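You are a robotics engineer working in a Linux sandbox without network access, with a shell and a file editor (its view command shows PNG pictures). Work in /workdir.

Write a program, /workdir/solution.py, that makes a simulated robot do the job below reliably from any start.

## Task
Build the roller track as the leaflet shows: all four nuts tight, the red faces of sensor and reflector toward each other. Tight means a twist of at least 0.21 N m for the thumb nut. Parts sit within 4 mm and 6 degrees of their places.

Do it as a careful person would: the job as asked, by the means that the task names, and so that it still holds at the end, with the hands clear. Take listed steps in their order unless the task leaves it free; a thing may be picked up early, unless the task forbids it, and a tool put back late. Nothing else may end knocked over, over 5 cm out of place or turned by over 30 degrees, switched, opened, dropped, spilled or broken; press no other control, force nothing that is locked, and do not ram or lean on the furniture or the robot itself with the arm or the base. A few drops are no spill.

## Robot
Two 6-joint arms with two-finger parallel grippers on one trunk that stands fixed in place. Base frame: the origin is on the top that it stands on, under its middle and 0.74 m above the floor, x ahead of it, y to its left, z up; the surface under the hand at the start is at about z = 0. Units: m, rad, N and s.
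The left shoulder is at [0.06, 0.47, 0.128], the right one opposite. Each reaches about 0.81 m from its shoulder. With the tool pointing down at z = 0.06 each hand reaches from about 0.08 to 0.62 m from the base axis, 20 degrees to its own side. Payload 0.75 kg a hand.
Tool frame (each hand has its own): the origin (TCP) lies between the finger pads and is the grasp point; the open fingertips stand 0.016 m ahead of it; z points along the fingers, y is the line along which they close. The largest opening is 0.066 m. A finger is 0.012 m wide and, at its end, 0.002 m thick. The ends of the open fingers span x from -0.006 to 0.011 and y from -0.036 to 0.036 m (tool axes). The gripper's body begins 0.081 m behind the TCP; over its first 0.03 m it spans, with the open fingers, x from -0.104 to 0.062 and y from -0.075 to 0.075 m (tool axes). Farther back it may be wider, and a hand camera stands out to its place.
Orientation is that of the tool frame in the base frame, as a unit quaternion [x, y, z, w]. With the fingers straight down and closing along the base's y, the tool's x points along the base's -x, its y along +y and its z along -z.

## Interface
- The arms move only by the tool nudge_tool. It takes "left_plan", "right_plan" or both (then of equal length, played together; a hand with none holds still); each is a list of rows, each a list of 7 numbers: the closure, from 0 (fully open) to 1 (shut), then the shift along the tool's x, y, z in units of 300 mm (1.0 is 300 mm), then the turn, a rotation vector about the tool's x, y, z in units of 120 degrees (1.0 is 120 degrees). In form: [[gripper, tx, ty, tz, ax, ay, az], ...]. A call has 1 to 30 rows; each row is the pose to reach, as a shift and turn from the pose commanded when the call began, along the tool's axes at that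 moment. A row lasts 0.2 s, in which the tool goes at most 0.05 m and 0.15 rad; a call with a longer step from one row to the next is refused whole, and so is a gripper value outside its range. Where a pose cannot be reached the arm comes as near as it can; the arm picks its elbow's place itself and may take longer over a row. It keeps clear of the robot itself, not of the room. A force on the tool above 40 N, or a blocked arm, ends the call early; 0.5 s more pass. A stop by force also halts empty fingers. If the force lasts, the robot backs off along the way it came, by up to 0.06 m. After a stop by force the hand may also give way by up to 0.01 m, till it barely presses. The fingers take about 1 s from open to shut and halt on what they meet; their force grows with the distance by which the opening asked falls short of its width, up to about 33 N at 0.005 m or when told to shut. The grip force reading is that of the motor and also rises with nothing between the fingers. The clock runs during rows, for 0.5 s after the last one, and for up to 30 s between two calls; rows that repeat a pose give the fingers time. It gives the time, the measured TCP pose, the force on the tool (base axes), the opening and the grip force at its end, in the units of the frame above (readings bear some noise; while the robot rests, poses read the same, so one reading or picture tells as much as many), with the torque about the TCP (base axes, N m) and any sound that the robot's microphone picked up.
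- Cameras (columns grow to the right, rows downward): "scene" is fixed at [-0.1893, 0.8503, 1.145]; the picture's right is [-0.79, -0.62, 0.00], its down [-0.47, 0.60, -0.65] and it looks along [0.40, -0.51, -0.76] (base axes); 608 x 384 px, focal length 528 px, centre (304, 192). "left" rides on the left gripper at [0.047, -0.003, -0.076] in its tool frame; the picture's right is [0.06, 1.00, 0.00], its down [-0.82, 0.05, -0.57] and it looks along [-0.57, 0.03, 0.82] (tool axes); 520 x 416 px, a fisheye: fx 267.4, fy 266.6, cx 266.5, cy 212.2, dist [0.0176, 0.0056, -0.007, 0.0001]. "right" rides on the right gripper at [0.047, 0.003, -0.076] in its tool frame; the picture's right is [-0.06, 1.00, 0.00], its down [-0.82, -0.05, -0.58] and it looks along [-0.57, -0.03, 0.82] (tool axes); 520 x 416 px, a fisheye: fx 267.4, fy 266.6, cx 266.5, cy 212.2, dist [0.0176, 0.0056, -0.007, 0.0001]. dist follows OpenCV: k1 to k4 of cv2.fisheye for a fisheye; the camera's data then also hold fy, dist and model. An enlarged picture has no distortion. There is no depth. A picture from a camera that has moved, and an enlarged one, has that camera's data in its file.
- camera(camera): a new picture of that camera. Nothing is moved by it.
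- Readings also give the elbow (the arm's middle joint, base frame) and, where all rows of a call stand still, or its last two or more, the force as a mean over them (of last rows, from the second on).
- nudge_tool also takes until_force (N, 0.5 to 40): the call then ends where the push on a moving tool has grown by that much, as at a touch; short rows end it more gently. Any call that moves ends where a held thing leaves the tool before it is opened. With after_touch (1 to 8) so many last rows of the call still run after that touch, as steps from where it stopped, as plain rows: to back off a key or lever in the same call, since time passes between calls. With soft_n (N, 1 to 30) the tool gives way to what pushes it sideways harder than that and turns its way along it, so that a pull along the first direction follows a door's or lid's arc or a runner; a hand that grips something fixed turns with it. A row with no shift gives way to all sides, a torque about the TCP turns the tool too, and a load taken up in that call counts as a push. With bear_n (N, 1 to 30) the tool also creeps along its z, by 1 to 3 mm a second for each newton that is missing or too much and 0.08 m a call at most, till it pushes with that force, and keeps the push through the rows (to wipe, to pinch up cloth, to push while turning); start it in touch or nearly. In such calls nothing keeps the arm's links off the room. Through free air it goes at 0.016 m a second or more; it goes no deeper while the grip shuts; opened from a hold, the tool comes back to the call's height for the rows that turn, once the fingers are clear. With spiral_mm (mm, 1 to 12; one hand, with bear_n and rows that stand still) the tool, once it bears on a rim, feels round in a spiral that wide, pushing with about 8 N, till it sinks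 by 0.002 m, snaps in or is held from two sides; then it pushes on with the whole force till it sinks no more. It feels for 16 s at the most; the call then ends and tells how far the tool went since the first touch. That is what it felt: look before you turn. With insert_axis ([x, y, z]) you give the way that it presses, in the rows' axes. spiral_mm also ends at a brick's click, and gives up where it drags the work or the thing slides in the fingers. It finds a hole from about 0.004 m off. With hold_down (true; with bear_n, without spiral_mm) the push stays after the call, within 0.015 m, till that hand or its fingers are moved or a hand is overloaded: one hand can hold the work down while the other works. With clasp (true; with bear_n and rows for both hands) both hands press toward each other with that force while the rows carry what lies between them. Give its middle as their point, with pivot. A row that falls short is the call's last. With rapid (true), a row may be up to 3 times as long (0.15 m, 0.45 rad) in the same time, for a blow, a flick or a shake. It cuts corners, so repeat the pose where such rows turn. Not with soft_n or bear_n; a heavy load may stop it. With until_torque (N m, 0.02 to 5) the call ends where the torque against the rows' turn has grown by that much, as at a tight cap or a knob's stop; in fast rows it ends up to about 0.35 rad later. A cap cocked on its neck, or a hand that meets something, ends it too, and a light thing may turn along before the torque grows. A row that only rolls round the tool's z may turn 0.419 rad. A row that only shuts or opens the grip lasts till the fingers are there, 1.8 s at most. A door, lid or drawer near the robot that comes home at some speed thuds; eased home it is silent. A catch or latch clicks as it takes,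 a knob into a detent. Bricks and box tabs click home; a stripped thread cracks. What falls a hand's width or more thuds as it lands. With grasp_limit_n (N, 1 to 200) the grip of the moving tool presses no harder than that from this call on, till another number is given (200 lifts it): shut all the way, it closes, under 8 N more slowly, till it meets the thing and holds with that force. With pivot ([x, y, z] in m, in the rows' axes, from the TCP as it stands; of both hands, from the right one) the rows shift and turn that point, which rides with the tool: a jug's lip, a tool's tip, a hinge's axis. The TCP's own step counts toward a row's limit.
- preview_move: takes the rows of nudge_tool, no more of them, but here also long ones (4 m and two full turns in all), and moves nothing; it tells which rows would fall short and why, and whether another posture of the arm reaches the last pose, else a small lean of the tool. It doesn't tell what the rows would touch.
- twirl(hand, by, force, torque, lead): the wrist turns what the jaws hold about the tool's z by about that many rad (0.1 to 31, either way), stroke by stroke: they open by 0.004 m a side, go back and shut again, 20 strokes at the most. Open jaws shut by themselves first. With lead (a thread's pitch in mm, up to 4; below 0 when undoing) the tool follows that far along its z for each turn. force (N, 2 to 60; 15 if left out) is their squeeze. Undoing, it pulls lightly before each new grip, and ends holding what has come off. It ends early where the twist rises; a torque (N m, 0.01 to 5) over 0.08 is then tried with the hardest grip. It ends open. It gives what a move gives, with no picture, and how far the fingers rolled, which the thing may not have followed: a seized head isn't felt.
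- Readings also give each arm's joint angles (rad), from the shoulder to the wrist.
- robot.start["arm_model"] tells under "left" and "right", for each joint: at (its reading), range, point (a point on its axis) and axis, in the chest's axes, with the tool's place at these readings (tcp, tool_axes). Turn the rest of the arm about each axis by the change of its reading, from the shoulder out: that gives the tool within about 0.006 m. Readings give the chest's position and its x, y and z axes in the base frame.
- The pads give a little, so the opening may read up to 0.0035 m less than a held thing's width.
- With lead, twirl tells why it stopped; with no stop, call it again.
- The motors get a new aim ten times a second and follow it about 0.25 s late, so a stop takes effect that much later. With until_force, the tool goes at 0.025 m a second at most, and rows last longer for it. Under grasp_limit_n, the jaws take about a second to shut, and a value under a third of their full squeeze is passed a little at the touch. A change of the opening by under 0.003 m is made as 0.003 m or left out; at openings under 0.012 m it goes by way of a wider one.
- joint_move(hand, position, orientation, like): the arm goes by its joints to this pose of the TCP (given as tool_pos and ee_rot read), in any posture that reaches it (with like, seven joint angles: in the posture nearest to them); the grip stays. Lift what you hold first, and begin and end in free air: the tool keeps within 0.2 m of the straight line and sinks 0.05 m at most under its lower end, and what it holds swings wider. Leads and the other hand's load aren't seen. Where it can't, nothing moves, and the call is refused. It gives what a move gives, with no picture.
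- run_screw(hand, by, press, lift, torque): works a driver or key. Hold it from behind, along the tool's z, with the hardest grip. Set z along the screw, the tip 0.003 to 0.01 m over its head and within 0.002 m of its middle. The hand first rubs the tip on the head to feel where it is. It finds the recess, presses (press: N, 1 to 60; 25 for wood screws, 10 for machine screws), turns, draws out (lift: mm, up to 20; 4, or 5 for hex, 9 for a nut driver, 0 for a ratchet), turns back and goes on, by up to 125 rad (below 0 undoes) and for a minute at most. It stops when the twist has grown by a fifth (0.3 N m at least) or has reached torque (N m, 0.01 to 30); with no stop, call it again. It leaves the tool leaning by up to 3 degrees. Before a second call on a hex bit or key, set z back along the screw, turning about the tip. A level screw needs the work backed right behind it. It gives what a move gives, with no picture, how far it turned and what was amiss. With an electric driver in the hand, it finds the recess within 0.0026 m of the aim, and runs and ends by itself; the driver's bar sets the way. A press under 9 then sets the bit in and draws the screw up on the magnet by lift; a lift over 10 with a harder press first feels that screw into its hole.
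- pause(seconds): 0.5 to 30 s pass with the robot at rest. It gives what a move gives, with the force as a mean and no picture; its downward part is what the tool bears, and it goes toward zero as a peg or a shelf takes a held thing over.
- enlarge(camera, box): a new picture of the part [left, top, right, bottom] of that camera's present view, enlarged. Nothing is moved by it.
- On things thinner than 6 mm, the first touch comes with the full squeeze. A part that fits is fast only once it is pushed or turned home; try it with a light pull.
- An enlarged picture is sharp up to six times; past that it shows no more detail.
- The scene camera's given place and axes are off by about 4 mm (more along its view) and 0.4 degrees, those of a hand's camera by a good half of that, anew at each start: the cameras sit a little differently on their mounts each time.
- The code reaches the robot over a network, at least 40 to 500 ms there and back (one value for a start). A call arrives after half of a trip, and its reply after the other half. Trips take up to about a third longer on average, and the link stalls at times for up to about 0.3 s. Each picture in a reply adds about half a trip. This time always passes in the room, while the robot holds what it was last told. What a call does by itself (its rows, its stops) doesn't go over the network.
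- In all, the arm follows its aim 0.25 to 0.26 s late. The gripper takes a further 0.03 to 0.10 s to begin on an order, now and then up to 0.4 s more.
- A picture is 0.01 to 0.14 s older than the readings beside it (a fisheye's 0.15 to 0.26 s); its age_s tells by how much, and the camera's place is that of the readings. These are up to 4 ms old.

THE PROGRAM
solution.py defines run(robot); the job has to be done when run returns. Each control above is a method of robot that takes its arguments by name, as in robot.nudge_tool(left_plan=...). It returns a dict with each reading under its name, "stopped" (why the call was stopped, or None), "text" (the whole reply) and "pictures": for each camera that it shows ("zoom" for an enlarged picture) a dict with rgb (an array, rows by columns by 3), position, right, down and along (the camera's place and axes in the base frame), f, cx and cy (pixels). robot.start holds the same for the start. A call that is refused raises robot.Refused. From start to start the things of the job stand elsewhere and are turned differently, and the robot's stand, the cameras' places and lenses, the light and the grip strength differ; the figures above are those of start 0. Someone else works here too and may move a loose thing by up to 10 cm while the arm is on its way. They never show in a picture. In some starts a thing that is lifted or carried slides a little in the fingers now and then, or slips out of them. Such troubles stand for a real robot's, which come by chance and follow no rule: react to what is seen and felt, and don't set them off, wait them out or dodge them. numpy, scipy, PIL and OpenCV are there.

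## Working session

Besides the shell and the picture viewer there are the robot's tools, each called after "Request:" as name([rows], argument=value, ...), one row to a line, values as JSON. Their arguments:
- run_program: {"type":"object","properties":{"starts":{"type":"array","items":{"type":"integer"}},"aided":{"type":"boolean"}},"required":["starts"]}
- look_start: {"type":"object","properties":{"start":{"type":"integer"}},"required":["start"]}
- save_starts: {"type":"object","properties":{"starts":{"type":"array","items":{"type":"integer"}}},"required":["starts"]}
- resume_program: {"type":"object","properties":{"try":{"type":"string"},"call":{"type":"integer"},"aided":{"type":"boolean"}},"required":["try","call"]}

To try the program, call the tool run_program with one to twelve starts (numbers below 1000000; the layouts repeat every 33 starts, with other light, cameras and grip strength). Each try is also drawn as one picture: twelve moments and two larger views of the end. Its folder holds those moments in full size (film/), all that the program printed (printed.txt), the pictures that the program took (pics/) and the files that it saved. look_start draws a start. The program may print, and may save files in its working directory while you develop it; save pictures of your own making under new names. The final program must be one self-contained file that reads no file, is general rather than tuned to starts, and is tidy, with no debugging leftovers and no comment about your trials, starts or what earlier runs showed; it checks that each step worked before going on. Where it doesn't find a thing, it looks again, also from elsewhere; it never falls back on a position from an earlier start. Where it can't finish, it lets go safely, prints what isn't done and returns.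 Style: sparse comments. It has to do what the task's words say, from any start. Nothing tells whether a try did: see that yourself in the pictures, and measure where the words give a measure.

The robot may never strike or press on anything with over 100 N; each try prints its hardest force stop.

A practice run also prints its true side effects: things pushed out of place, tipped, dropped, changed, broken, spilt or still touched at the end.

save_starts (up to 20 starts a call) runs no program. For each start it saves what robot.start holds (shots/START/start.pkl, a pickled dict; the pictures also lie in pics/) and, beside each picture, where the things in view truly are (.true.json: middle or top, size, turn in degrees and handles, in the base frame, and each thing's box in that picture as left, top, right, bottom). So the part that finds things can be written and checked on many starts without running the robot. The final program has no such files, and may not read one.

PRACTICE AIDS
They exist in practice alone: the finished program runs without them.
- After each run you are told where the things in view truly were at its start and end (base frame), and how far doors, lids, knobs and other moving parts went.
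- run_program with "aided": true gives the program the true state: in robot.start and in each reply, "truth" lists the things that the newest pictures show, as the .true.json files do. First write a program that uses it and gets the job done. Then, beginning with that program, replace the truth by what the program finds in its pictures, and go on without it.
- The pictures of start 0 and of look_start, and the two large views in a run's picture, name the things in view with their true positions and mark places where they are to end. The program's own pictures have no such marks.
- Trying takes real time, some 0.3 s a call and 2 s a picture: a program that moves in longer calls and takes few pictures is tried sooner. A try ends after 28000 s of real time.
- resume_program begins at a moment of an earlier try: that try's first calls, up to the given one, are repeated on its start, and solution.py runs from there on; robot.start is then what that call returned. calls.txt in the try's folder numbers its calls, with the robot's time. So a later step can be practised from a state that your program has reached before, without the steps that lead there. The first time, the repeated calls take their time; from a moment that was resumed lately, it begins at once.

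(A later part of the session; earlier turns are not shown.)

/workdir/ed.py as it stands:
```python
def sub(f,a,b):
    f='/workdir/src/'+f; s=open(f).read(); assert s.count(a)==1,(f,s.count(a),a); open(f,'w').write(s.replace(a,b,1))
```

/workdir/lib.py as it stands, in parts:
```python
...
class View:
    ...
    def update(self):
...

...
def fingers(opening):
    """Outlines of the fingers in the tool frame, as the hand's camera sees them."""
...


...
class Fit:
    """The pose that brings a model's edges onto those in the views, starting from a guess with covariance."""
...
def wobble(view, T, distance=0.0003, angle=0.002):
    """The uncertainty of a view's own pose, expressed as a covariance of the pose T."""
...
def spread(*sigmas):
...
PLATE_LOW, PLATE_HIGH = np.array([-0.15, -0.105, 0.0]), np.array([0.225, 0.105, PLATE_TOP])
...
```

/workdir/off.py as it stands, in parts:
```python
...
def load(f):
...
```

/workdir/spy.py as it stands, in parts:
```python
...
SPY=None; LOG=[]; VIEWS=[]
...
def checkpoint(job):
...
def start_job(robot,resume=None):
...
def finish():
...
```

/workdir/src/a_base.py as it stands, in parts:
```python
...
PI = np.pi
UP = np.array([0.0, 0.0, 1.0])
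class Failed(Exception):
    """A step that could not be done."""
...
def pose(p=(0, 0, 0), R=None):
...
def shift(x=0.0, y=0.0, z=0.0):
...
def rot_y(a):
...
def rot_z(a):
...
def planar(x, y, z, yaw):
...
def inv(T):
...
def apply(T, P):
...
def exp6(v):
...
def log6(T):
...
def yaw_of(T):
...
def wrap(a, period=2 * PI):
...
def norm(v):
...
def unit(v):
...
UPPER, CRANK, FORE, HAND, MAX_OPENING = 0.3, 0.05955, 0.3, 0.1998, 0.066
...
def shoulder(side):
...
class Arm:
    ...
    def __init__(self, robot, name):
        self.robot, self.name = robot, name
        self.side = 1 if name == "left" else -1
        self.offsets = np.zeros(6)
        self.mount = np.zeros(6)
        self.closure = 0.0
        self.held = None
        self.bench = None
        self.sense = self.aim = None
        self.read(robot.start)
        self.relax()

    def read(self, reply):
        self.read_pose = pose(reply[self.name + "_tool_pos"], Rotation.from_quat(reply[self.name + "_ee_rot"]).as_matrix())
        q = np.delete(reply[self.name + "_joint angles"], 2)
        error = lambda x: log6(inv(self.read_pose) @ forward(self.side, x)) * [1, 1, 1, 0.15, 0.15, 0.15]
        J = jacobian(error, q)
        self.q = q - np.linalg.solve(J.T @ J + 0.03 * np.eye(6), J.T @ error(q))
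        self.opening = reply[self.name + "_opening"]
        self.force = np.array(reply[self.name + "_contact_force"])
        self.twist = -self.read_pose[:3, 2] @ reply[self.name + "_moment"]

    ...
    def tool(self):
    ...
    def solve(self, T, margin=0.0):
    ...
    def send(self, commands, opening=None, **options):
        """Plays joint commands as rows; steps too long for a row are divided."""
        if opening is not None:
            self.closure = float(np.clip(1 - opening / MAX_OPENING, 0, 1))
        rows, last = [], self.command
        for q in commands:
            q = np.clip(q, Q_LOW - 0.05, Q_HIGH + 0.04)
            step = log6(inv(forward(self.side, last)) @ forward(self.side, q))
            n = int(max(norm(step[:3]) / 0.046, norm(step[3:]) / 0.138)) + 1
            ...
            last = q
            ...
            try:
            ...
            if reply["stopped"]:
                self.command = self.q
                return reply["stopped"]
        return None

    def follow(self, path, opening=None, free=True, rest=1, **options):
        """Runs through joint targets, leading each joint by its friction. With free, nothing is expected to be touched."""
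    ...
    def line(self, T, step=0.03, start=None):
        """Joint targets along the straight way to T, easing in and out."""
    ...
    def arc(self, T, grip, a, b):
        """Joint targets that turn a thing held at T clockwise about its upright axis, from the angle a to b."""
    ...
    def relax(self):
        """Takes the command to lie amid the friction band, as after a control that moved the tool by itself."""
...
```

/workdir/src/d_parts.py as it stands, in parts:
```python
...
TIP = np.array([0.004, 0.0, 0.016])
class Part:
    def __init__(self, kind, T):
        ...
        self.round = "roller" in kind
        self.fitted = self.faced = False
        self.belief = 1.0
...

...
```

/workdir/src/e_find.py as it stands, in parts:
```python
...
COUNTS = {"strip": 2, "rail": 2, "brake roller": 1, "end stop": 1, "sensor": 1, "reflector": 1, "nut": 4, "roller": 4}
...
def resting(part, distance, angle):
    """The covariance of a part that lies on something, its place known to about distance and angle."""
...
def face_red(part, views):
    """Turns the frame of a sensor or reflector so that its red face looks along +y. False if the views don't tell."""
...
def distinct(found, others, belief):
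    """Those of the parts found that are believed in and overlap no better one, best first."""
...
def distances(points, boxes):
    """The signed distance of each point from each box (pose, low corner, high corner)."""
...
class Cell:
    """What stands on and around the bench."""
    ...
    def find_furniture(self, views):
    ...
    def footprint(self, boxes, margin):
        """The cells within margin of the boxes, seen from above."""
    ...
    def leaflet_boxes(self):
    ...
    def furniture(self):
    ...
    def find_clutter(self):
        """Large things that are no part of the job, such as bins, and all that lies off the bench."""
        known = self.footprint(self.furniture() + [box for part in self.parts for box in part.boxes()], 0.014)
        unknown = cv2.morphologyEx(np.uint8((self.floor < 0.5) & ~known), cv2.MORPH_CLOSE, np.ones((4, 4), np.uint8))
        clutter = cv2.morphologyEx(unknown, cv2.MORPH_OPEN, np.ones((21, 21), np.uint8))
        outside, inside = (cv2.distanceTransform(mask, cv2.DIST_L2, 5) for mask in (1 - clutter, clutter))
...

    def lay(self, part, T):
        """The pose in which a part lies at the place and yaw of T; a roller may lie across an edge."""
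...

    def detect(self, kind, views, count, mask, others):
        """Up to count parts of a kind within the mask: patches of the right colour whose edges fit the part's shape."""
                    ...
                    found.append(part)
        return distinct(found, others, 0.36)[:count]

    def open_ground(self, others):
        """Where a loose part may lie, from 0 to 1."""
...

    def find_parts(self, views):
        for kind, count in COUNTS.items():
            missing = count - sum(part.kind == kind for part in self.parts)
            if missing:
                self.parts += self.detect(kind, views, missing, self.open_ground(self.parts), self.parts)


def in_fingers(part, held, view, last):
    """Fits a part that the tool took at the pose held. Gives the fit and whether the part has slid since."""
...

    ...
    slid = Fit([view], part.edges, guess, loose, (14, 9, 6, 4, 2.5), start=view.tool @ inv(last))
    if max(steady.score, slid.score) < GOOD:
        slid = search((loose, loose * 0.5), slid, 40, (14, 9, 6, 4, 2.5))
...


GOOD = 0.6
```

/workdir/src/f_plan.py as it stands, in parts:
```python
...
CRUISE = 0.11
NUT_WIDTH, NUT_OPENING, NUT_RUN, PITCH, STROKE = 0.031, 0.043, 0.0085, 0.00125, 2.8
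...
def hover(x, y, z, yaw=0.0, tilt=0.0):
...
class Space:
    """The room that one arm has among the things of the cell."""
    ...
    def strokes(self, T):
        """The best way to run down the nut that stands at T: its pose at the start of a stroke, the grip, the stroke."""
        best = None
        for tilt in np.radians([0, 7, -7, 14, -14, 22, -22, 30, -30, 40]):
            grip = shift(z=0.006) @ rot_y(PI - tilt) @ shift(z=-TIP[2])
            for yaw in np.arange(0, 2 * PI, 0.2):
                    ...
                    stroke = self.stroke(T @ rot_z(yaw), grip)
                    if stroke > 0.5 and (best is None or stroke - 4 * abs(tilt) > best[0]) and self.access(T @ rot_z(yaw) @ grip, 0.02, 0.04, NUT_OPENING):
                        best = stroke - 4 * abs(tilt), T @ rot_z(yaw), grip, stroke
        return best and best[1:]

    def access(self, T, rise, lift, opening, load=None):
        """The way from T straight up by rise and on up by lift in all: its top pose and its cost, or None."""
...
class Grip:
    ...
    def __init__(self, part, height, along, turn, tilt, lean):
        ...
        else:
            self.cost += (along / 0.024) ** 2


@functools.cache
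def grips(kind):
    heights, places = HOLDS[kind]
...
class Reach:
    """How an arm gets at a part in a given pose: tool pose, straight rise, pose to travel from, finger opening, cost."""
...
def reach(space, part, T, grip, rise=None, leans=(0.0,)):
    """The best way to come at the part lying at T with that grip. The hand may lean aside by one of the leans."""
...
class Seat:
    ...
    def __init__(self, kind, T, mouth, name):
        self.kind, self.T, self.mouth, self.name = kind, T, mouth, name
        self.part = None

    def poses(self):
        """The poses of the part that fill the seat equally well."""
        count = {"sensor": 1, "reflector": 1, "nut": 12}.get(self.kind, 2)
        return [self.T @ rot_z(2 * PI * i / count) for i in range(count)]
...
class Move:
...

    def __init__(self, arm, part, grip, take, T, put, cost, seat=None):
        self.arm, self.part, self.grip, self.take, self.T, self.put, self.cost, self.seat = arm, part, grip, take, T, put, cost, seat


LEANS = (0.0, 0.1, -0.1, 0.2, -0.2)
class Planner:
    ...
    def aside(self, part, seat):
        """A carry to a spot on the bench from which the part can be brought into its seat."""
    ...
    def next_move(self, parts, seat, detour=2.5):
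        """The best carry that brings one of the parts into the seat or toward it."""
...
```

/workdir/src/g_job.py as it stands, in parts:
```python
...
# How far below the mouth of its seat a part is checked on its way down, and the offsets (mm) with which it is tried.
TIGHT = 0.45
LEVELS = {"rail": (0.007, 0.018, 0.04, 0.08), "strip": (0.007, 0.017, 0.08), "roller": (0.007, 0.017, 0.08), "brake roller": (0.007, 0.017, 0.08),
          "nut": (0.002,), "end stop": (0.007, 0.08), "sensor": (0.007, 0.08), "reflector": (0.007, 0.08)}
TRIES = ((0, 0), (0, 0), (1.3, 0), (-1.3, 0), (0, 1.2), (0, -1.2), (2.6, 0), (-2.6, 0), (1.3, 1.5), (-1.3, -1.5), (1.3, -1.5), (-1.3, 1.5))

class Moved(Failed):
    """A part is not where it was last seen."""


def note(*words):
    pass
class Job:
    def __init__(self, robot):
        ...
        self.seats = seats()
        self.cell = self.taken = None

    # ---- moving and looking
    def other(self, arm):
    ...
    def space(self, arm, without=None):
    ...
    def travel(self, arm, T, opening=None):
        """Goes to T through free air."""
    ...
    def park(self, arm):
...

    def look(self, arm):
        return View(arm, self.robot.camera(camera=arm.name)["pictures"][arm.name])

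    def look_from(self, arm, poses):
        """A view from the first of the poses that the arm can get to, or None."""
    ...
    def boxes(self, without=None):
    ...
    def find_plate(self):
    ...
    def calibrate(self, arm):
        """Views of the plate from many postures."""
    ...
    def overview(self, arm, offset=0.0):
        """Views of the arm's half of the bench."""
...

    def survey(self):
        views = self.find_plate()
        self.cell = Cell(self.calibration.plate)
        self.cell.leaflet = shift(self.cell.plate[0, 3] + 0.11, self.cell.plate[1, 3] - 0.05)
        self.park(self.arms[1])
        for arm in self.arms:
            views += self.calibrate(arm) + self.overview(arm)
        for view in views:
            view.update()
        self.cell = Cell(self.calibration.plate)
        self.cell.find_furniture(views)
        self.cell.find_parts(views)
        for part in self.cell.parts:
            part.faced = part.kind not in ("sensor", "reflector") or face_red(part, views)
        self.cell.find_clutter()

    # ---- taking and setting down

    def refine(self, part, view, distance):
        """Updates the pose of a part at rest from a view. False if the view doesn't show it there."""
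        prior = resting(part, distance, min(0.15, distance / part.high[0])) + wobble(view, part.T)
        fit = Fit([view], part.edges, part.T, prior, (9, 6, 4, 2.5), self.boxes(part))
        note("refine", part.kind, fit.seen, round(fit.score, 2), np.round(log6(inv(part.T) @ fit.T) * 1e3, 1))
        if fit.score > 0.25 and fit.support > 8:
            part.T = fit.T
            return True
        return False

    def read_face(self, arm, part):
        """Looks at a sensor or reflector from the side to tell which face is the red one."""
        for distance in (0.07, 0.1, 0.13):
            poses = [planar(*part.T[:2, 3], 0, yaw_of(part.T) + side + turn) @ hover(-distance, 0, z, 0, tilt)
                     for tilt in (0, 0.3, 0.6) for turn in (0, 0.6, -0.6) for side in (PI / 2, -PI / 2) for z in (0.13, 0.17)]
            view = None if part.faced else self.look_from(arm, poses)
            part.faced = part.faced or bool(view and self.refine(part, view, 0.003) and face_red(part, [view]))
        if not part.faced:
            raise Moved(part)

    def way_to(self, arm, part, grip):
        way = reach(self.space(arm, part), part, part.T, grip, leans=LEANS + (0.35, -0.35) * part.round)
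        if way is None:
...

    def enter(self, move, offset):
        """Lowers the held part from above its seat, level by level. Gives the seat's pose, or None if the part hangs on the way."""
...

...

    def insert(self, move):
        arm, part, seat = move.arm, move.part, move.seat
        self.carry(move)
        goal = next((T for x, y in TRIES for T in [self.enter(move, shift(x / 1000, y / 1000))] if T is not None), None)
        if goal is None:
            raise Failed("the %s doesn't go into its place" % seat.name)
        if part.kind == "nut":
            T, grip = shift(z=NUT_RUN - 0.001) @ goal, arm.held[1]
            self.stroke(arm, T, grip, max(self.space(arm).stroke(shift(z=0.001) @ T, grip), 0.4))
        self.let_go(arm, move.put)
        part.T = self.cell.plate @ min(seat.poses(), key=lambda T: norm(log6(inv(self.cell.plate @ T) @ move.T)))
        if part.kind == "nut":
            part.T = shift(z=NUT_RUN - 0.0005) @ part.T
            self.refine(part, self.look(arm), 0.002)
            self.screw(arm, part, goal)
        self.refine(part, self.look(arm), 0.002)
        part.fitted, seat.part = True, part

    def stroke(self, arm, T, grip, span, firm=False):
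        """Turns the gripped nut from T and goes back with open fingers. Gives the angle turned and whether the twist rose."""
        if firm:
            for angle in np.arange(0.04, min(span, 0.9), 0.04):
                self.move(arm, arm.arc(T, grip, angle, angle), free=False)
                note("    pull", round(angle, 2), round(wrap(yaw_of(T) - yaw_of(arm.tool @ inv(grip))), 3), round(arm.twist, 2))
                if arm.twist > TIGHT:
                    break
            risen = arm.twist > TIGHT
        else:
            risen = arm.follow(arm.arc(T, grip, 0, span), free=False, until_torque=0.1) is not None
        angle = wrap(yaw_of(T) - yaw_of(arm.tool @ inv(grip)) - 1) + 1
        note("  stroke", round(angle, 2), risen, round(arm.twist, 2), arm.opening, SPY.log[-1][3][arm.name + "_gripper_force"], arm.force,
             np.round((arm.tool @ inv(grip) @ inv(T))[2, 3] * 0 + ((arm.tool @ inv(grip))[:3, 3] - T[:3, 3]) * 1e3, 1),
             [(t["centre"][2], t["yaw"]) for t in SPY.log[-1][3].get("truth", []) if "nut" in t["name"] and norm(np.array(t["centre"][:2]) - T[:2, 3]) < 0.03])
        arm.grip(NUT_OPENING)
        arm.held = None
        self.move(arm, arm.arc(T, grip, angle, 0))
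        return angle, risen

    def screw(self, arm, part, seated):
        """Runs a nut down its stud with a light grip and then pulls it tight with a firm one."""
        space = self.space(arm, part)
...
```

View /workdir/v/a.png

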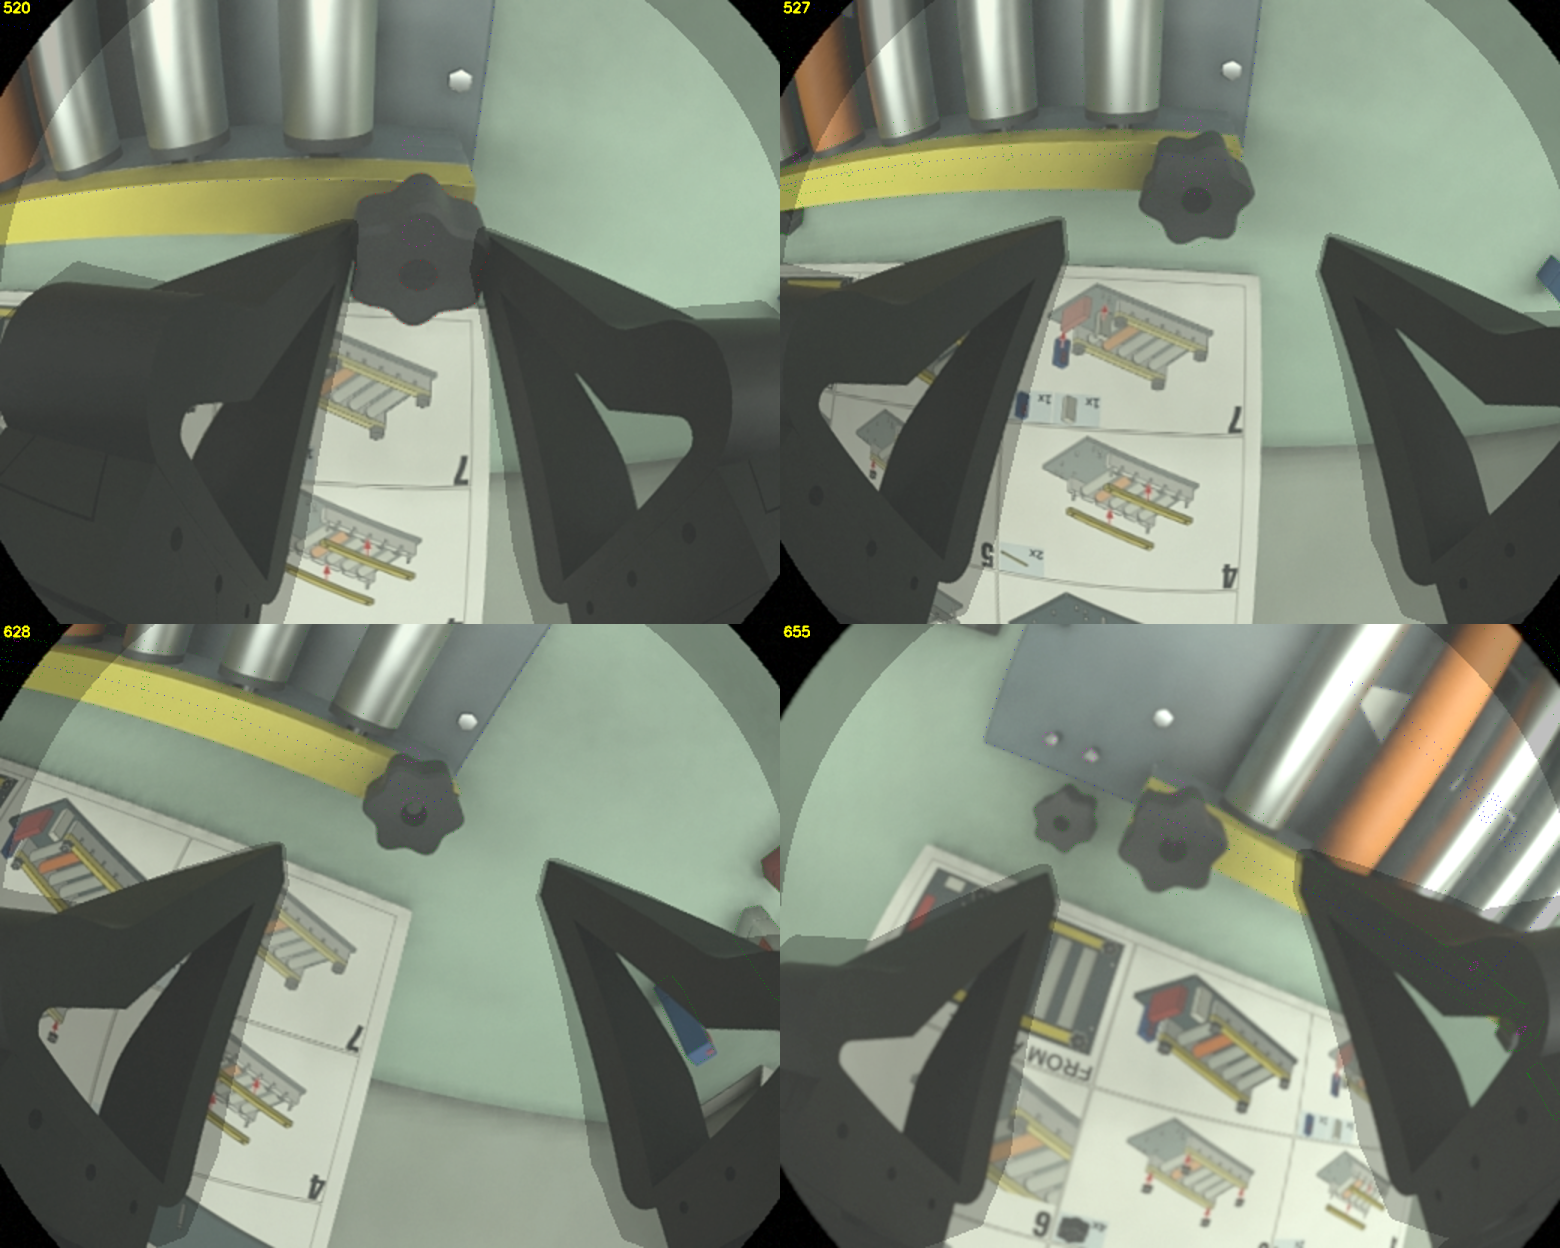

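```bash
cd /workdir
python - <<'E'
from ed import sub
sub('a_base.py','''                self.command = self.q
                return''','''                self.relax()
                return''')
sub('a_base.py','''        self.force = np.array(reply[self.name + "_contact_force"])
''','''        self.force = np.array(reply[self.name + "_contact_force"])  # DEV
''')
sub('f_plan.py','''            grip = shift(z=0.006) @ rot_y(PI - tilt) @ shift(z=-TIP[2])''','''            grip = shift(z=0.006) @ rot_y(PI - tilt) @ shift(*-TIP)''')
sub('f_plan.py','''        """The best way to run down the nut that stands at T: its pose at the start of a stroke, the grip, the stroke."""''',
'''        """The best way to run down the nut that stands at T: merit, its pose at the start of a stroke, grip, stroke, way there."""''')
sub('f_plan.py','''                    if stroke > 0.5 and (best is None or stroke - 4 * abs(tilt) > best[0]) and self.access(T @ rot_z(yaw) @ grip, 0.02, 0.04, NUT_OPENING):
                        best = stroke - 4 * abs(tilt), T @ rot_z(yaw), grip, stroke
        return best and best[1:]''','''                    better = stroke > 0.5 and (best is None or stroke - 4 * abs(tilt) > best[0])
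                    way = better and self.access(T @ rot_z(yaw) @ grip, 0.02, 0.045, NUT_OPENING)
                    if way:
                        best = stroke - 4 * abs(tilt), T @ rot_z(yaw), grip, stroke, Reach(T @ rot_z(yaw) @ grip, 0.026, way[0], NUT_OPENING, 0)
        return best''')
sub('f_plan.py','''        self.part = None

    def poses''','''        self.part = None
        self.turned = 0.0
        self.done = False

    def poses''')
sub('d_parts.py','''        self.fitted = self.faced = False''','''        self.fitted = self.refound = False
        self.faced = kind not in ("sensor", "reflector")''')
sub('e_find.py','''        known = self.footprint(self.furniture() + [box for part in self.parts for box in part.boxes()], 0.014)
''','''        known = self.footprint(self.furniture() + [box for part in self.parts for box in part.boxes()], 0.014)
        self.floor = np.maximum(self.floor, known & ~self.footprint(self.leaflet_boxes(), 0.014))
''')
sub('e_find.py','''    def detect(self, kind, views, count, mask, others):''','''    def detect(self, kind, views, count, mask, others, belief):''')
sub('e_find.py','''        return distinct(found, others, 0.36)[:count]''','''        return distinct(found, others, belief)[:count]''')
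sub('e_find.py','''    def find_parts(self, views):
        for kind, count in COUNTS.items():
            missing = count - sum(part.kind == kind for part in self.parts)
            if missing:
                self.parts += self.detect(kind, views, missing, self.open_ground(self.parts), self.parts)
''','''    def missing(self, kind):
        return COUNTS[kind] - sum(part.kind == kind for part in self.parts)

    def find_parts(self, views, belief=0.36):
        """Adds those of the missing parts that the views show, and gives them."""
        known = len(self.parts)
        for kind in filter(self.missing, COUNTS):
            self.parts += self.detect(kind, views, self.missing(kind), self.open_ground(self.parts), self.parts, belief)
        for part in self.parts[known:]:
            part.faced = part.faced or face_red(part, views)
        return self.parts[known:]
''')
sub('e_find.py','''    if max(steady.score, slid.score) < GOOD:''','''    if max(steady.score, slid.score) < 0.6:''')
sub('e_find.py','''

GOOD = 0.6
''','')
s=open('src/g_job.py').read()
a=s.index('    def survey(self')
head=s[:a]
head=head.replace('''TIGHT = 0.45
''','').replace('''

class Moved(Failed):
    """A part is not where it was last seen."""
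''','''TIGHT, SNUG = 0.38, 0.16


class Lost(Failed):
    """A part is not where it was taken to be."""

    def __init__(self, part):
        super().__init__("the %s is not where it should be" % part.kind)
        self.part = part
''').replace('''        self.cell = self.taken = None
''','''        self.cell = self.taken = self.current = None
        self.searches = 0
''').replace('''    def look(self, arm):''','''    def withdraw(self, arm):
        """Lifts the hand with its load straight up, as far as it is among things."""
        points = apply(inv(arm.held[1]), arm.held[0].points) if arm.held else TIP[None]
        inward = unit((shoulder(arm.side) - arm.tool[:3, 3]) * [1, 1, 0])
        for _ in range(8):
            goals = [pose(0.02 * UP + pull * inward) @ arm.tool for pull in (0, 0.008, 0.02, -0.015)]
            goals = [T for T in goals if arm.solve(T) is not None]
            if apply(arm.tool, points)[:, 2].min() > CRUISE - 0.01 or not goals:
                break
            arm.follow(arm.line(goals[0], 0.01), free=False)

    def nearest(self, point):
        return min(self.arms, key=lambda arm: norm(shoulder(arm.side) - point))

    def look(self, arm):''')
body='''    def survey(self):
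        views = self.find_plate()
        self.cell = Cell(self.calibration.plate)
        self.cell.leaflet = shift(self.cell.plate[0, 3] + 0.11, self.cell.plate[1, 3] - 0.05)
        self.park(self.arms[1])
        for arm in self.arms:
            views += self.calibrate(arm) + self.overview(arm)
        for view in views:
            view.update()
        self.cell = Cell(self.calibration.plate)
        self.cell.find_furniture(views)
        self.cell.find_parts(views)
        self.cell.find_clutter()

    def search(self, kind, place=None):
        """Looks for a missing part: first round the place where it was, then all over the bench."""
        views, found = [], []
        self.searches += 1
        if place is not None:
            arm = self.nearest(place)
            self.park(self.other(arm))
            inward = unit((shoulder(arm.side) - place) * [1, 1, 0])
            for dx, dy in ((0.07, 0.06), (0.07, -0.06), (-0.05, 0.0)):
                frame = planar(*place[:2], 0, np.arctan2(-inward[1], -inward[0]))
                views.append(self.look_from(arm, [frame @ hover(dx - back, dy, z, 0, tilt) for back in np.arange(0, 0.3, 0.03)
                                                  for z, tilt in ((0.2, 0.0), (0.25, 0.0), (0.2, 0.25))]))
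            views = [view for view in views if view]
            found = self.cell.find_parts(views, 0.55) if views else []
        if self.cell.missing(kind):
            for arm in self.arms:
                self.park(self.other(arm))
                views += self.overview(arm, 0.035 * np.array([np.cos(2.4 * self.searches), np.sin(2.4 * self.searches)]))
            found += self.cell.find_parts(views)
        for part in found:
            part.refound = True
            note("found", part.kind, np.round(part.middle, 3), round(part.belief, 2))

    # ---- taking and setting down

    def fit(self, part, view, prior):
        starts = [part.T @ rot_z(a) for a in (np.arange(4) * PI / 12 if part.kind == "nut" else [0.0])]
        return max((Fit([view], part.edges, T, prior + wobble(view, T), (9, 6, 4, 2.5), self.boxes(part)) for T in starts), key=lambda fit: fit.merit)

    def refine(self, part, view, distance):
        """Updates the pose of a part at rest from a view. False if the view doesn't show it there."""
        fit = self.fit(part, view, resting(part, distance, min(0.15, distance / part.high[0])))
        note("refine", part.kind, fit.seen, round(fit.score, 2), np.round(log6(inv(part.T) @ fit.T) * 1e3, 1))
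        if fit.score > (0.25 if part.refound else 0.4) and fit.support > 8:
            part.T = fit.T
            return True
        return False

    def read_face(self, part):
        """Looks at a sensor or reflector from the side to tell which face is the red one."""
        arm = self.nearest(part.middle)
        self.park(self.other(arm))
        for distance in (0.07, 0.1, 0.13):
            poses = [planar(*part.T[:2, 3], 0, yaw_of(part.T) + side + turn) @ hover(-distance, 0, z, 0, tilt)
                     for tilt in (0, 0.3, 0.6) for turn in (0, 0.6, -0.6) for side in (-PI / 2, PI / 2) for z in (0.13, 0.17)]
            view = self.look_from(arm, poses)
            if view and self.refine(part, view, 0.003) and face_red(part, [view]):
                return True
        return False

    def way_to(self, arm, part, grip):
        way = reach(self.space(arm, part), part, part.T, grip, leans=LEANS + (0.35, -0.35) * part.round)
        if way is None:
            raise Failed("the %s can't be gripped as planned" % part.kind)
        return way

    def take(self, move):
        arm, part, grip = move.arm, move.part, move.grip
        self.park(self.other(arm))
        self.travel(arm, move.take.top, MAX_OPENING)
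        if not self.refine(part, self.look(arm), 0.003):
            raise Lost(part)
        way = self.way_to(arm, part, grip)
        self.move(arm, arm.line(shift(z=way.rise) @ way.T), way.opening + 0.012, rest=2)
        if not self.refine(part, self.look(arm), 0.0015):
            raise Lost(part)
        way = move.take = self.way_to(arm, part, grip)
        self.move(arm, arm.line(shift(z=way.rise - 0.004) @ way.T), way.opening, rest=2)
        self.move(arm, arm.line(way.T, 0.015), rest=2)
        error = log6(inv(way.T) @ arm.tool)
        arm.grip(0.0)
        note("grip", np.round(error * 1e3, 1), np.round(log6(inv(way.T) @ arm.tool) * 1e3, 1), arm.opening)
        if not grip.holds(arm.opening):
            self.let_go(arm, way)
            raise Lost(part)
        self.taken, move.origin = grip.T @ exp6(error * [1, 0, 1, 0, 1, 0]), part.T
        arm.held = part, self.taken
        self.move(arm, arm.line(shift(z=way.rise) @ way.T, 0.02))
        self.move(arm, arm.line(way.top), rest=2)
        self.in_hand(arm)

    def let_go(self, arm, way):
        arm.grip(way.opening)
        arm.held = None
        self.move(arm, arm.line(shift(z=way.rise) @ arm.tool, 0.02), free=False)
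        self.move(arm, arm.line(way.top), MAX_OPENING, rest=2)

    def in_hand(self, arm):
        """Measures how the part lies in the fingers."""
        if not self.current.grip.holds(arm.opening):
            raise Failed("the %s has slipped" % arm.held[0].kind)
        (part, held), view = arm.held, self.look(arm)
        fit, slid = in_fingers(part, self.taken, view, held)
        note("in hand", part.kind, fit.seen, round(fit.score, 2), "SLID" * slid, np.round(log6(self.taken @ inv(view.tool) @ fit.T) * 1e3, 1))
        if fit.score > 0.3:
            arm.held = part, inv(fit.T) @ view.tool
            self.taken = arm.held[1] if slid else self.taken
        part.T = view.tool @ inv(arm.held[1])
        return view

    def carry(self, move, way):
        """Brings the part over a place."""
        arm = move.arm
        T = way.top @ inv(move.grip.T) @ arm.held[1]
        self.travel(arm, T if arm.solve(T, 0.02) is not None and move.seat else way.top)

    def put_down(self, move, T, way):
        """Sets the held part on the bench at T."""
        arm, part = move.arm, move.part
        self.carry(move, way)
        for z in (0.012, -0.0015):
            self.in_hand(arm)
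            goal = shift(z=z) @ way.T @ inv(move.grip.T) @ arm.held[1]
            if arm.solve(goal) is None:
                goal = shift(z=z + T[2, 3] - apply(way.T @ inv(arm.held[1]), part.points)[:, 2].min()) @ way.T
            self.move(arm, arm.line(goal, 0.03 if z > 0 else 0.006), free=z > 0, rest=2)
        part.T = self.cell.lay(part, arm.tool @ inv(arm.held[1]))
        self.let_go(arm, way)

    # ---- fitting

    def sight(self, move):
        """Measures the held part and the plate in one view. Gives the pose that the part is to get, in that view's terms."""
        view, plate = self.in_hand(move.arm), self.cell.plate
        fit = Fit([view], plate_edges, plate, wobble(view, plate, 0.001, 0.003), (5, 3, 2), self.boxes())
        note("  plate", fit.seen, round(fit.score, 2), np.round(((fit.T @ inv(plate) @ move.T)[:3, 3] - move.T[:3, 3]) * 1e3, 1))
        return fit.T @ inv(plate) @ move.T if fit.support > 20 and fit.score > 0.5 else move.T

'''
a=s.index('    def enter(self'); b=s.index('    def insert(self')
body+=s[a:b]+'''    def insert(self, move):
        arm, part, seat = move.arm, move.part, move.seat
        self.carry(move, move.put)
        goal = next((T for x, y in TRIES for T in [self.enter(move, shift(x / 1000, y / 1000))] if T is not None), None)
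        if goal is None:
            raise Failed("the %s doesn't go into its place" % seat.name)
        grip, arm.held = arm.held[1], None
        part.T = self.cell.plate @ min(seat.poses(), key=lambda T: norm(log6(inv(self.cell.plate @ T) @ move.T)))
        part.fitted, seat.part = True, part
        if part.kind == "nut":
            part.T, goal = (shift(z=NUT_RUN - 0.001) @ T for T in (part.T, goal))
            self.stroke(arm, goal, grip, max(self.space(arm, part).stroke(shift(z=0.001) @ goal, grip), 0.4))
        self.let_go(arm, move.put)
        self.confirm(arm, seat)

    def confirm(self, arm, seat):
        """Checks that the part just let go sits in its seat. If it doesn't, it counts as a loose part again."""
        part, seated = seat.part, seat.part.T
        view, best = self.look(arm), None
        for turn in (None, 0.0, 1.2):
            if turn is not None:
                view = self.look_from(arm, [planar(*seated[:2, 3], 0, a) @ hover(-back, 0, 0.17, 0, tilt) for tilt in (0, 0.3, 0.6)
                                            for back in (0.02, 0.06) for a in turn - arm.side * np.array([0.8, 0.2, 1.4, -0.4])])
            if view:
                near, far = self.fit(part, view, resting(part, 0.0015, 0.01 + 0.1 * (part.kind == "nut"))), self.fit(part, view, spread(*[0.006] * 3, 1e-3, 0.08, 0.08))
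                fit = far if far.merit > near.merit + 0.1 * near.seen + 2 else near
                off = norm(apply(fit.T, part.points) - apply(seated, part.points)).max() if part.kind != "nut" else norm(fit.T[:3, 3] - seated[:3, 3])
                note("confirm", part.kind, near.seen, round(near.score, 2), round(far.score, 2), fit is far, np.round(log6(inv(seated) @ fit.T) * 1e3, 1))
                if fit.score > 0.3 and off < 0.004:
                    break
                best = fit if fit.score > (best.score if best else 0.4) else best
        else:
            part.fitted, seat.part = False, None
            if best is None:
                raise Lost(part)
            part.T = best.T
            raise Failed("the %s doesn't sit right" % seat.name)
        if part.kind in ("sensor", "reflector") and self.read_face(part) and part.T[:3, 1] @ seated[:3, 1] < 0:
            part.fitted, seat.part = False, None
            raise Failed("the %s faces the wrong way" % seat.name)
        seat.done = part.kind != "nut"

    def stroke(self, arm, T, grip, span, slowly=False):
        """Turns the gripped nut from T and goes back with open fingers. Gives the angle turned and the twist met."""
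        if slowly:
            twists = [0.0]
            for angle in np.arange(0.04, min(span, 0.9), 0.04):
                step = arm.arc(T, grip, angle, angle)[0] - arm.arc(T, grip, 0, angle - 0.04)[-1]
                stopped = arm.send([arm.command + step] * 2)
                twists.append(arm.twist)
                if stopped or min(twists[-2:]) > TIGHT:
                    break
            twist = np.minimum(twists[1:], twists[:-1]).max()
            note("    pull", np.round(np.array(twists) * 100))
        else:
            twist = SNUG if arm.follow(arm.arc(T, grip, 0, span), free=False, until_torque=0.13) else arm.twist
        angle = wrap(yaw_of(T) - yaw_of(arm.tool @ inv(grip)) - 1) + 1
        note("  stroke", round(angle, 2), round(twist, 2), arm.opening, arm.force, np.round(((arm.tool @ inv(grip))[:3, 3] - T[:3, 3]) * 1e3, 1),
             [(t["centre"][2], t["yaw"]) for t in SPY.log[-1][3].get("truth", []) if "nut" in t["name"] and norm(np.array(t["centre"][:2]) - T[:2, 3]) < 0.03])
        arm.grip(NUT_OPENING)
        self.move(arm, arm.arc(T, grip, angle, 0))
        return angle, twist

    def screw(self, seat):
        """Runs a nut down its stud and pulls it tight."""
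        part = seat.part
        plans = [(plan, arm) for arm in self.arms for plan in [Space(self.cell, arm, without=part).strokes(shift(z=NUT_RUN) @ self.cell.plate @ seat.T)] if plan]
        if not plans:
            raise Failed("there is no room to turn " + seat.name)
        (_, T, grip, span, way), arm = max(plans, key=lambda option: option[0][0])
        note("  screw", arm.name, "tilt", round(np.degrees(np.arccos(-grip[2, 2]))), "span", span)
        self.park(self.other(arm))
        self.travel(arm, way.top, MAX_OPENING)
        if self.refine(part, self.look(arm), 0.0015):
            T = shift(*part.T[:2, 3] - T[:2, 3]) @ T
        self.move(arm, arm.line(shift(z=0.02) @ T @ grip), NUT_OPENING, rest=2)
        self.move(arm, arm.line(T @ grip, 0.01), rest=2)
        slowly, pulls = False, 0
        while not seat.done and seat.turned < 75:
            arm.grip(0.0)
            if abs(arm.opening - NUT_WIDTH) > 0.005:
                raise Failed("the grip on %s missed" % seat.name)
            down = min(seat.turned * PITCH / (2 * PI), NUT_RUN - 0.001)
            angle, twist = self.stroke(arm, shift(z=-down - 0.001) @ T, grip, span, slowly)
            part.T = shift(z=NUT_RUN - 0.001 - down) @ self.cell.plate @ seat.T
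            pulls += slowly and twist > 0.8 * TIGHT
            seat.done = slowly and (twist > TIGHT or pulls >= 3)
            seat.turned, slowly = seat.turned + max(angle, 0.3), twist >= SNUG
        note("  turned", seat.turned)
        self.let_go(arm, way)
        if not seat.done:
            raise Failed("%s doesn't get tight" % seat.name)

    # ---- the steps

    def carry_out(self, move):
        note("==", move.arm.name, move.part.kind, "->", move.seat.name if move.seat else np.round(move.T[:2, 3], 3), round(move.cost, 1),
             "tilt", round(np.degrees(np.arccos(-move.grip.T[2, 2]))))
        self.current = move
        self.take(move)
        if move.seat:
            self.insert(move)
        else:
            self.put_down(move, move.T, move.put)

    def in_the_way(self):
        frame = [(self.cell.plate, PLATE_LOW + [0.004, 0.004, 0], PLATE_HIGH + [-0.004, -0.004, 0.1])]
        return [part for part in self.cell.parts if not part.fitted and distances(apply(part.T, part.points), frame).min() < 0]

    def step(self, seat):
        """Does the next thing that brings the seat nearer to being done."""
        if seat.part:
            return self.screw(seat) if seat.kind == "nut" else self.confirm(self.current.arm, seat)
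        planner = Planner(self.cell, self.arms)
        for part in self.in_the_way():
            move = planner.aside(part, next(other for other in self.seats if other.kind == part.kind and not other.part))
            if move:
                return self.carry_out(move)
        parts = [part for part in self.cell.parts if part.kind == seat.kind and not part.fitted]
        for part in parts:
            part.faced = part.faced or self.read_face(part)
            if not part.faced:
                raise Lost(part)
        if not parts:
            self.search(seat.kind)
            raise Failed("a %s was not in sight" % seat.kind)
        move = planner.next_move(parts, seat)
        if move is None:
            raise Failed("no way was found to fit the " + seat.name)
        self.carry_out(move)

    def recover(self, lost=None):
        """Gets the hands empty and clear after a step went wrong, and looks for a part that got lost."""
        for arm in self.arms:
            if arm.held and not self.current.grip.holds(arm.opening):
                lost, arm.held = arm.held[0], None
                lost.T = arm.tool @ inv(self.taken)
            if not arm.held and arm.closure > 0.9:
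                arm.grip(arm.opening + 0.012)
            self.withdraw(arm)
            if arm.held:
                self.put_down(self.current, self.current.origin, self.current.take)
        if lost:
            self.cell.parts.remove(lost)
            self.search(lost.kind, lost.middle)

    def build(self):
        for seat in self.seats:
            problem, setbacks = None, 0
            while not seat.done:
                try:
                    checkpoint(self)
                    if problem:
                        self.recover(getattr(problem, "part", None) if getattr(problem, "part", None) in self.cell.parts else None)
                    problem = None
                    self.step(seat)
                except Failed as failure:
                    note("FAILED", failure)
                    problem, setbacks = failure, setbacks + 1
                    if setbacks > 6:
                        raise
'''
open('src/g_job.py','w').write(head+body)
sub('f_plan.py','''            self.cost += (along / 0.024) ** 2
''','''            self.cost += (along / 0.024) ** 2

    def holds(self, opening):
        return -0.0055 < opening - self.width < 0.0035
''')
sub('f_plan.py','''part, grip, take, T, put, cost, seat

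''','''part, grip, take, T, put, cost, seat
        self.origin = part.T

''')
E
cat > devmain.py <<'E'
def run(robot):
    import traceback
    job=start_job(robot,RESUME)
    try:
        if not RESUME:
            job.survey(); note('parts',len(job.cell.parts))
        else:
            for s in job.seats:
                s.__dict__.setdefault('turned',0.); s.__dict__.setdefault('done',s.part is not None)
            for p in job.cell.parts: p.__dict__.setdefault('refound',False)
            job.__dict__.setdefault('searches',0); job.__dict__.setdefault('current',None)
        job.build()
    except Exception as e:
        note(traceback.format_exc()[-700:]); print('EXC',repr(e))
    try:
        for arm in job.arms: job.park(arm)
    except Exception as e: print('PARK',repr(e))
    print([s.name for s in job.seats if not s.done],[l for l in LOG if 'FAILED' in l])
    finish()
E
./mk.sh 2 021_start6/cp_500.pkl
```

```text
(no output)
```

Request:
resume_program(try="021_start6", call=500, aided=true)

```text
start 6: the program ran to its end; ended at 1382 s after 193 calls; force stops 0; side effects: none; picture: runs/025_start6/film.png
truly, at the start (base frame, m): slotted rail middle [0.354, 0.154, 0.02], turned 0.0 degrees; guide strip middle [0.402, 0.242, 0.008], turned 1.0 degrees; slotted rail middle [0.444, 0.203, 0.02], turned -179.0 degrees; guide strip middle [0.372, 0.287, 0.008], turned -1.0 degrees; plain roller middle [0.3, -0.452, 0.024], turned -93.0 degrees; plain roller middle [0.232, -0.615, 0.014], turned 82.0 degrees; plain roller middle [0.595, -0.376, 0.014], turned -87.0 degrees; brake roller middle [0.305, -0.356, 0.024], turned -93.0 degrees; plain roller middle [0.302, -0.404, 0.024], turned -93.0 degrees; light sensor middle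 [0.497, 0.369, 0.038], turned -102.0 degrees; reflector middle [0.403, 0.379, 0.038], turned -139.0 degrees; end stop middle [0.316, 0.357, 0.031], turned 71.0 degrees; thumb nut middle [0.607, -0.469, 0.009], turned -127.0 degrees; thumb nut middle [0.477, -0.222, 0.009], turned -97.0 degrees; thumb nut middle [0.507, -0.441, 0.009], turned -5.0 degrees; roller cradle middle [0.302, -0.404, 0.014], turned -93.0 degrees
truly, at the end (base frame, m): slotted rail middle [0.262, -0.052, 0.032], turned -90.0 degrees; guide strip middle [0.262, -0.052, 0.06], turned -90.0 degrees; slotted rail middle [0.439, -0.052, 0.032], turned 90.0 degrees; guide strip middle [0.438, -0.052, 0.06], turned 90.0 degrees; plain roller middle [0.35, -0.004, 0.042], turned -90.0 degrees; plain roller middle [0.35, 0.044, 0.042], turned 90.0 degrees; plain roller middle [0.352, -0.147, 0.042], turned -90.0 degrees; brake roller middle [0.352, -0.099, 0.042], turned 90.0 degrees; plain roller middle [0.352, -0.052, 0.042], turned -90.0 degrees; light sensor middle [0.497, 0.369, 0.038], turned -102.0 degrees; reflector middle [0.403, 0.379, 0.038], turned -139.0 degrees; end stop middle [0.316, 0.357, 0.031], turned 71.0 degrees; thumb nut middle [0.607, -0.469, 0.009], turned -127.0 degrees; thumb nut middle [0.529, -0.507, 0.009], turned 78.0 degrees; thumb nut middle [0.438, 0.073, 0.08], turned -77.0 degrees; lip balm tub middle [0.284, 0.478, 0.042], turned -99.0 degrees
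EXC Failed("nut 1 doesn't get tight")
['nut 1', 'nut 2', 'nut 3', 'nut 4', 'end stop', 'sensor', 'reflector'] ["650 FAILED nut 1 doesn't get tight", "657 FAILED nut 1 doesn't get tight", "664 FAILED nut 1 doesn't get tight", "671 FAILED nut 1 doesn't get tight", "678 FAILED nut 1 doesn't get tight", "685 FAILED nut 1 doesn't get tight", "692 FAILED nut 1 doesn't get tight"]
calls 693 pics 13 t 1381.6
```

```bash
cd /workdir; grep -v "in hand\|plate" runs/025_start6/log.txt | cut -c1-190 | head -52
```

```text
500 == left nut -> nut 1 0.8 tilt 8
503 refine nut 55 0.98 [-0.5  1.3  0.2  0.1  0.1  0.8]
505 refine nut 55 0.84 [-0.6 -0.1  0.2 -0.  -0.1 -0.7]
508 grip [-2.2  0.1  0.6  0.4 -4.6  3.6] [-2.2  0.2  0.8  0.1 -6.2  3.2] 0.0307
518   above [0.1 0.6 2.7 0.1 0.5 2.7]
520   level 0.002 [ 0.3 -0.5  2.5  0.3 -0.5  2.5] [ 0.9 -0.5  4.7]
521   stroke 2.39 0.04 0.0307 [-13.6  12.3   0.9] [ 0.1 -2.1  5.4] [(0.088, -137.0)]
527 confirm nut 55 0.42 0.49 False [  0.3  -1.8  -0.   -0.3  -0.  246.4]
527   screw left tilt 0 span 2.6
529 refine nut 51 0.25 [  1.5  -2.5  -0.1  -0.6  -0.2 542.5]
533   stroke 2.6 0.05 0.0303 [-12.4  13.4  -0.3] [ 1.7 -0.5  1.8] [(0.083, 109.0)]
537   stroke 2.6 0.03 0.03 [-13.8  15.6  -1. ] [-0.4 -0.1  1.5] [(0.078, -19.0)]
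541   stroke 2.59 0.06 0.03 [ 7.8 -8.2 11.3] [-0.4  0.   0.9] [(0.077, -167.0)]
545   stroke 2.6 -0.01 0.03 [1.  0.2 2. ] [ 0.8  0.4 -0. ] [(0.077, 44.0)]
549   stroke 2.6 0.05 0.03 [ 5.6 -6.   5.7] [ 0.3 -0.9  0.8] [(0.077, -108.0)]
553   stroke 2.6 0.02 0.03 [-4.5  4.8  4.3] [ 0.2 -0.7  1.6] [(0.077, 103.0)]
557   stroke 2.6 0.03 0.03 [-13.8  16.2  -2.8] [ 0.2 -0.4  0.1] [(0.077, -46.0)]
561   stroke 2.59 0.01 0.03 [ 5.5 -4.2  8. ] [ 0.2 -0.6  1.4] [(0.077, 164.0)]
565   stroke 2.6 0.03 0.03 [-8.5  9.2  0. ] [ 0.2 -0.6  0.4] [(0.077, 14.0)]
569   stroke 2.59 0.04 0.03 [ 10.5 -11.1   8.9] [ 1.3 -0.6  0.9] [(0.077, -135.0)]
573   stroke 2.6 0.0 0.0301 [-13.2  15.    0.1] [-0.4 -0.3  0.2] [(0.077, 76.0)]
577   stroke 2.6 -0.01 0.0301 [-7.9  8.8  0. ] [0.4 0.  0.3] [(0.077, -73.0)]
581   stroke 2.6 0.02 0.0301 [-10.3  11.6  -0.2] [ 0.1 -0.3  1.6] [(0.077, 137.0)]
585   stroke 2.6 0.04 0.0301 [-3.8  3.6  2.7] [-0.1 -0.5  1.2] [(0.077, -14.0)]
589   stroke 2.59 0.02 0.0301 [ 7.8 -9.7  8.2] [ 1.2 -0.1  1. ] [(0.077, -163.0)]
593   stroke 2.59 0.03 0.0303 [-6.3  7.7  0.8] [ 0.  -0.2  0.4] [(0.077, 48.0)]
597   stroke 2.59 0.05 0.0304 [ 5.9 -5.6  7.4] [ 0.6 -1.1  1.2] [(0.077, -101.0)]
601   stroke 2.6 -0.01 0.0304 [-3.9  4.3  2. ] [ 0.6 -0.3 -0.4] [(0.077, 110.0)]
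605   stroke 2.6 0.02 0.0306 [-12.5  14.2  -0.7] [-0.7  0.1 -0.3] [(0.077, -39.0)]
609   stroke 2.6 -0.0 0.0306 [ 3.7 -3.4  5.7] [ 0.  -0.2  0.6] [(0.077, 172.0)]
613   stroke 2.6 0.02 0.0307 [-3.2  2.9  2. ] [ 0.9 -0.   0.4] [(0.077, 23.0)]
617   stroke 2.59 0.08 0.0307 [-13.   15.2  -1. ] [-0.2  0.1  3.9] [(0.084, -126.0)]
621   stroke 2.59 0.07 0.0307 [-12.4  16.3  -1. ] [ 0.4 -0.4  0.1] [(0.083, 86.0)]
625   stroke 2.59 0.04 0.0307 [-14.   15.6  -1. ] [-0.2  0.4 -0.9] [(0.083, -62.0)]
629   stroke 2.6 0.06 0.0307 [-11.5  12.5   0. ] [ 0.9 -0.4 -0.5] [(0.082, 149.0)]
633   stroke 2.6 0.08 0.0307 [-13.7  15.6   1.3] [ 0.4 -0.1 -1. ] [(0.082, 2.0)]
637   stroke 2.59 0.04 0.0304 [ 2.2 -0.2  4.3] [-0.6  0.7  0.9] [(0.081, -144.0)]
641   stroke 2.59 0.01 0.0298 [-6.5  6.2  1.2] [ 2.2 -1.  -0.4] [(0.081, 71.0)]
645   stroke 2.6 0.06 0.03 [-15.4  15.9  -0.7] [ 0.6 -0.1 -0.1] [(0.08, -77.0)]
647   turned 75.31575060772094
650 FAILED nut 1 doesn't get tight
650   screw left tilt 0 span 2.6
652 refine nut 58 0.46 [ -0.8  -0.3   0.1  -0.    0.2 243.8]
654   turned 75.31575060772094
657 FAILED nut 1 doesn't get tight
657   screw left tilt 0 span 2.6
659 refine nut 58 0.45 [ -0.4  -0.1   0.1   0.    0.1 -11.2]
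661   turned 75.31575060772094
664 FAILED nut 1 doesn't get tight
664   screw left tilt 0 span 2.6
666 refine nut 55 0.49 [ 0.9 -0.2  0.1 -0.  -0.2 -7.8]
668   turned 75.31575060772094
```

```bash
cd /workdir; python - <<'E'
import pickle,numpy as np
for d,a,b in (('025_start6',516,625),('024_start6',516,532),('024_start6',644,660)):
  last=None
  for n,name,kw,r in pickle.load(open(f'runs/{d}/calls.pkl','rb')):
    if a<=n<=b:
        t=[(t['centre'],t['yaw'],t['tilt']) for t in r.get('truth',[]) if 'nut' in t['name'] and t['centre'][2]>.05 and (t['centre'][1]>0)==(a<600)]
        if t!=last and (n<540 or n>608 or n%8==1): print(n,name[:3],t,r.get('left_opening'),r['text'].split('time_s')[0][:100], [l for l in r['text'].split('\n') if 'sound' in l or 'heard' in l])
        last=t
E
```

```text
516 nud [([0.441, 0.073, 0.098], 0.0, 0)] 0.0307  []
517 nud [([0.44, 0.073, 0.09], 0.0, 0)] 0.0307  []
519 nud [([0.44, 0.072, 0.088], 0.0, 0)] 0.0307  []
521 nud [([0.437, 0.069, 0.088], -137.0, 1)] 0.0307  []
522 nud [([0.434, 0.065, 0.084], -125.0, 34)] 0.0428  []
523 nud [([0.44, 0.07, 0.083], -101.0, 25)] 0.0428  []
532 nud [([0.44, 0.07, 0.083], -101.0, 24)] 0.0303  []
533 nud [([0.435, 0.075, 0.083], 109.0, 26)] 0.0303  []
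534 nud [([0.435, 0.075, 0.083], 109.0, 27)] 0.0433  []
535 nud [([0.439, 0.073, 0.077], 120.0, 0)] 0.0433  []
536 nud [([0.438, 0.072, 0.077], 121.0, 0)] 0.0307  []
537 nud [([0.437, 0.072, 0.078], -19.0, 3)] 0.03  []
538 nud [([0.438, 0.073, 0.077], -19.0, 0)] 0.043  []
545 nud [([0.438, 0.073, 0.077], 44.0, 0)] 0.03  []
553 nud [([0.438, 0.072, 0.077], 103.0, 0)] 0.03  []
561 nud [([0.438, 0.072, 0.077], 164.0, 0)] 0.03  []
569 nud [([0.438, 0.073, 0.077], -135.0, 1)] 0.03  []
577 nud [([0.438, 0.073, 0.077], -73.0, 1)] 0.0301  []
585 nud [([0.438, 0.072, 0.077], -14.0, 1)] 0.0301  []
593 nud [([0.438, 0.072, 0.077], 48.0, 1)] 0.0303  []
601 nud [([0.437, 0.073, 0.077], 110.0, 1)] 0.0304  []
609 nud [([0.437, 0.073, 0.077], 172.0, 1)] 0.0306  []
610 nud [([0.437, 0.073, 0.077], 172.0, 0)] 0.0426  []
613 nud [([0.438, 0.073, 0.077], 23.0, 0)] 0.0307  []
616 nud [([0.438, 0.073, 0.078], 23.0, 0)] 0.0307  []
617 nud [([0.438, 0.073, 0.084], -126.0, 0)] 0.0307  []
621 nud [([0.438, 0.073, 0.083], 86.0, 0)] 0.0307  []
625 nud [([0.438, 0.073, 0.083], -62.0, 0)] 0.0307  []
516 nud [([0.441, 0.073, 0.099], 0.0, 0)] 0.0307  []
517 nud [([0.441, 0.073, 0.093], 0.0, 0)] 0.0307  []
518 nud [([0.439, 0.072, 0.092], 0.0, 0)] 0.0307  []
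519 nud [([0.439, 0.072, 0.087], 0.0, 0)] 0.0307  []
521 nud [([0.438, 0.073, 0.084], -138.0, 0)] 0.0307  []
531 nud [([0.438, 0.073, 0.083], 61.0, 0)] 0.0304  []
644 nud [([0.44, -0.178, 0.096], 90.0, 0)] 0.066  []
645 nud [([0.439, -0.178, 0.094], 90.0, 0)] 0.066  []
646 nud [([0.439, -0.177, 0.09], 90.0, 1)] 0.066  []
647 nud [([0.438, -0.177, 0.087], 90.0, 1)] 0.066  []
649 nud [([0.438, -0.177, 0.084], -58.0, 0)] 0.066  []
659 nud [([0.438, -0.177, 0.083], 141.0, 0)] 0.066  []
```

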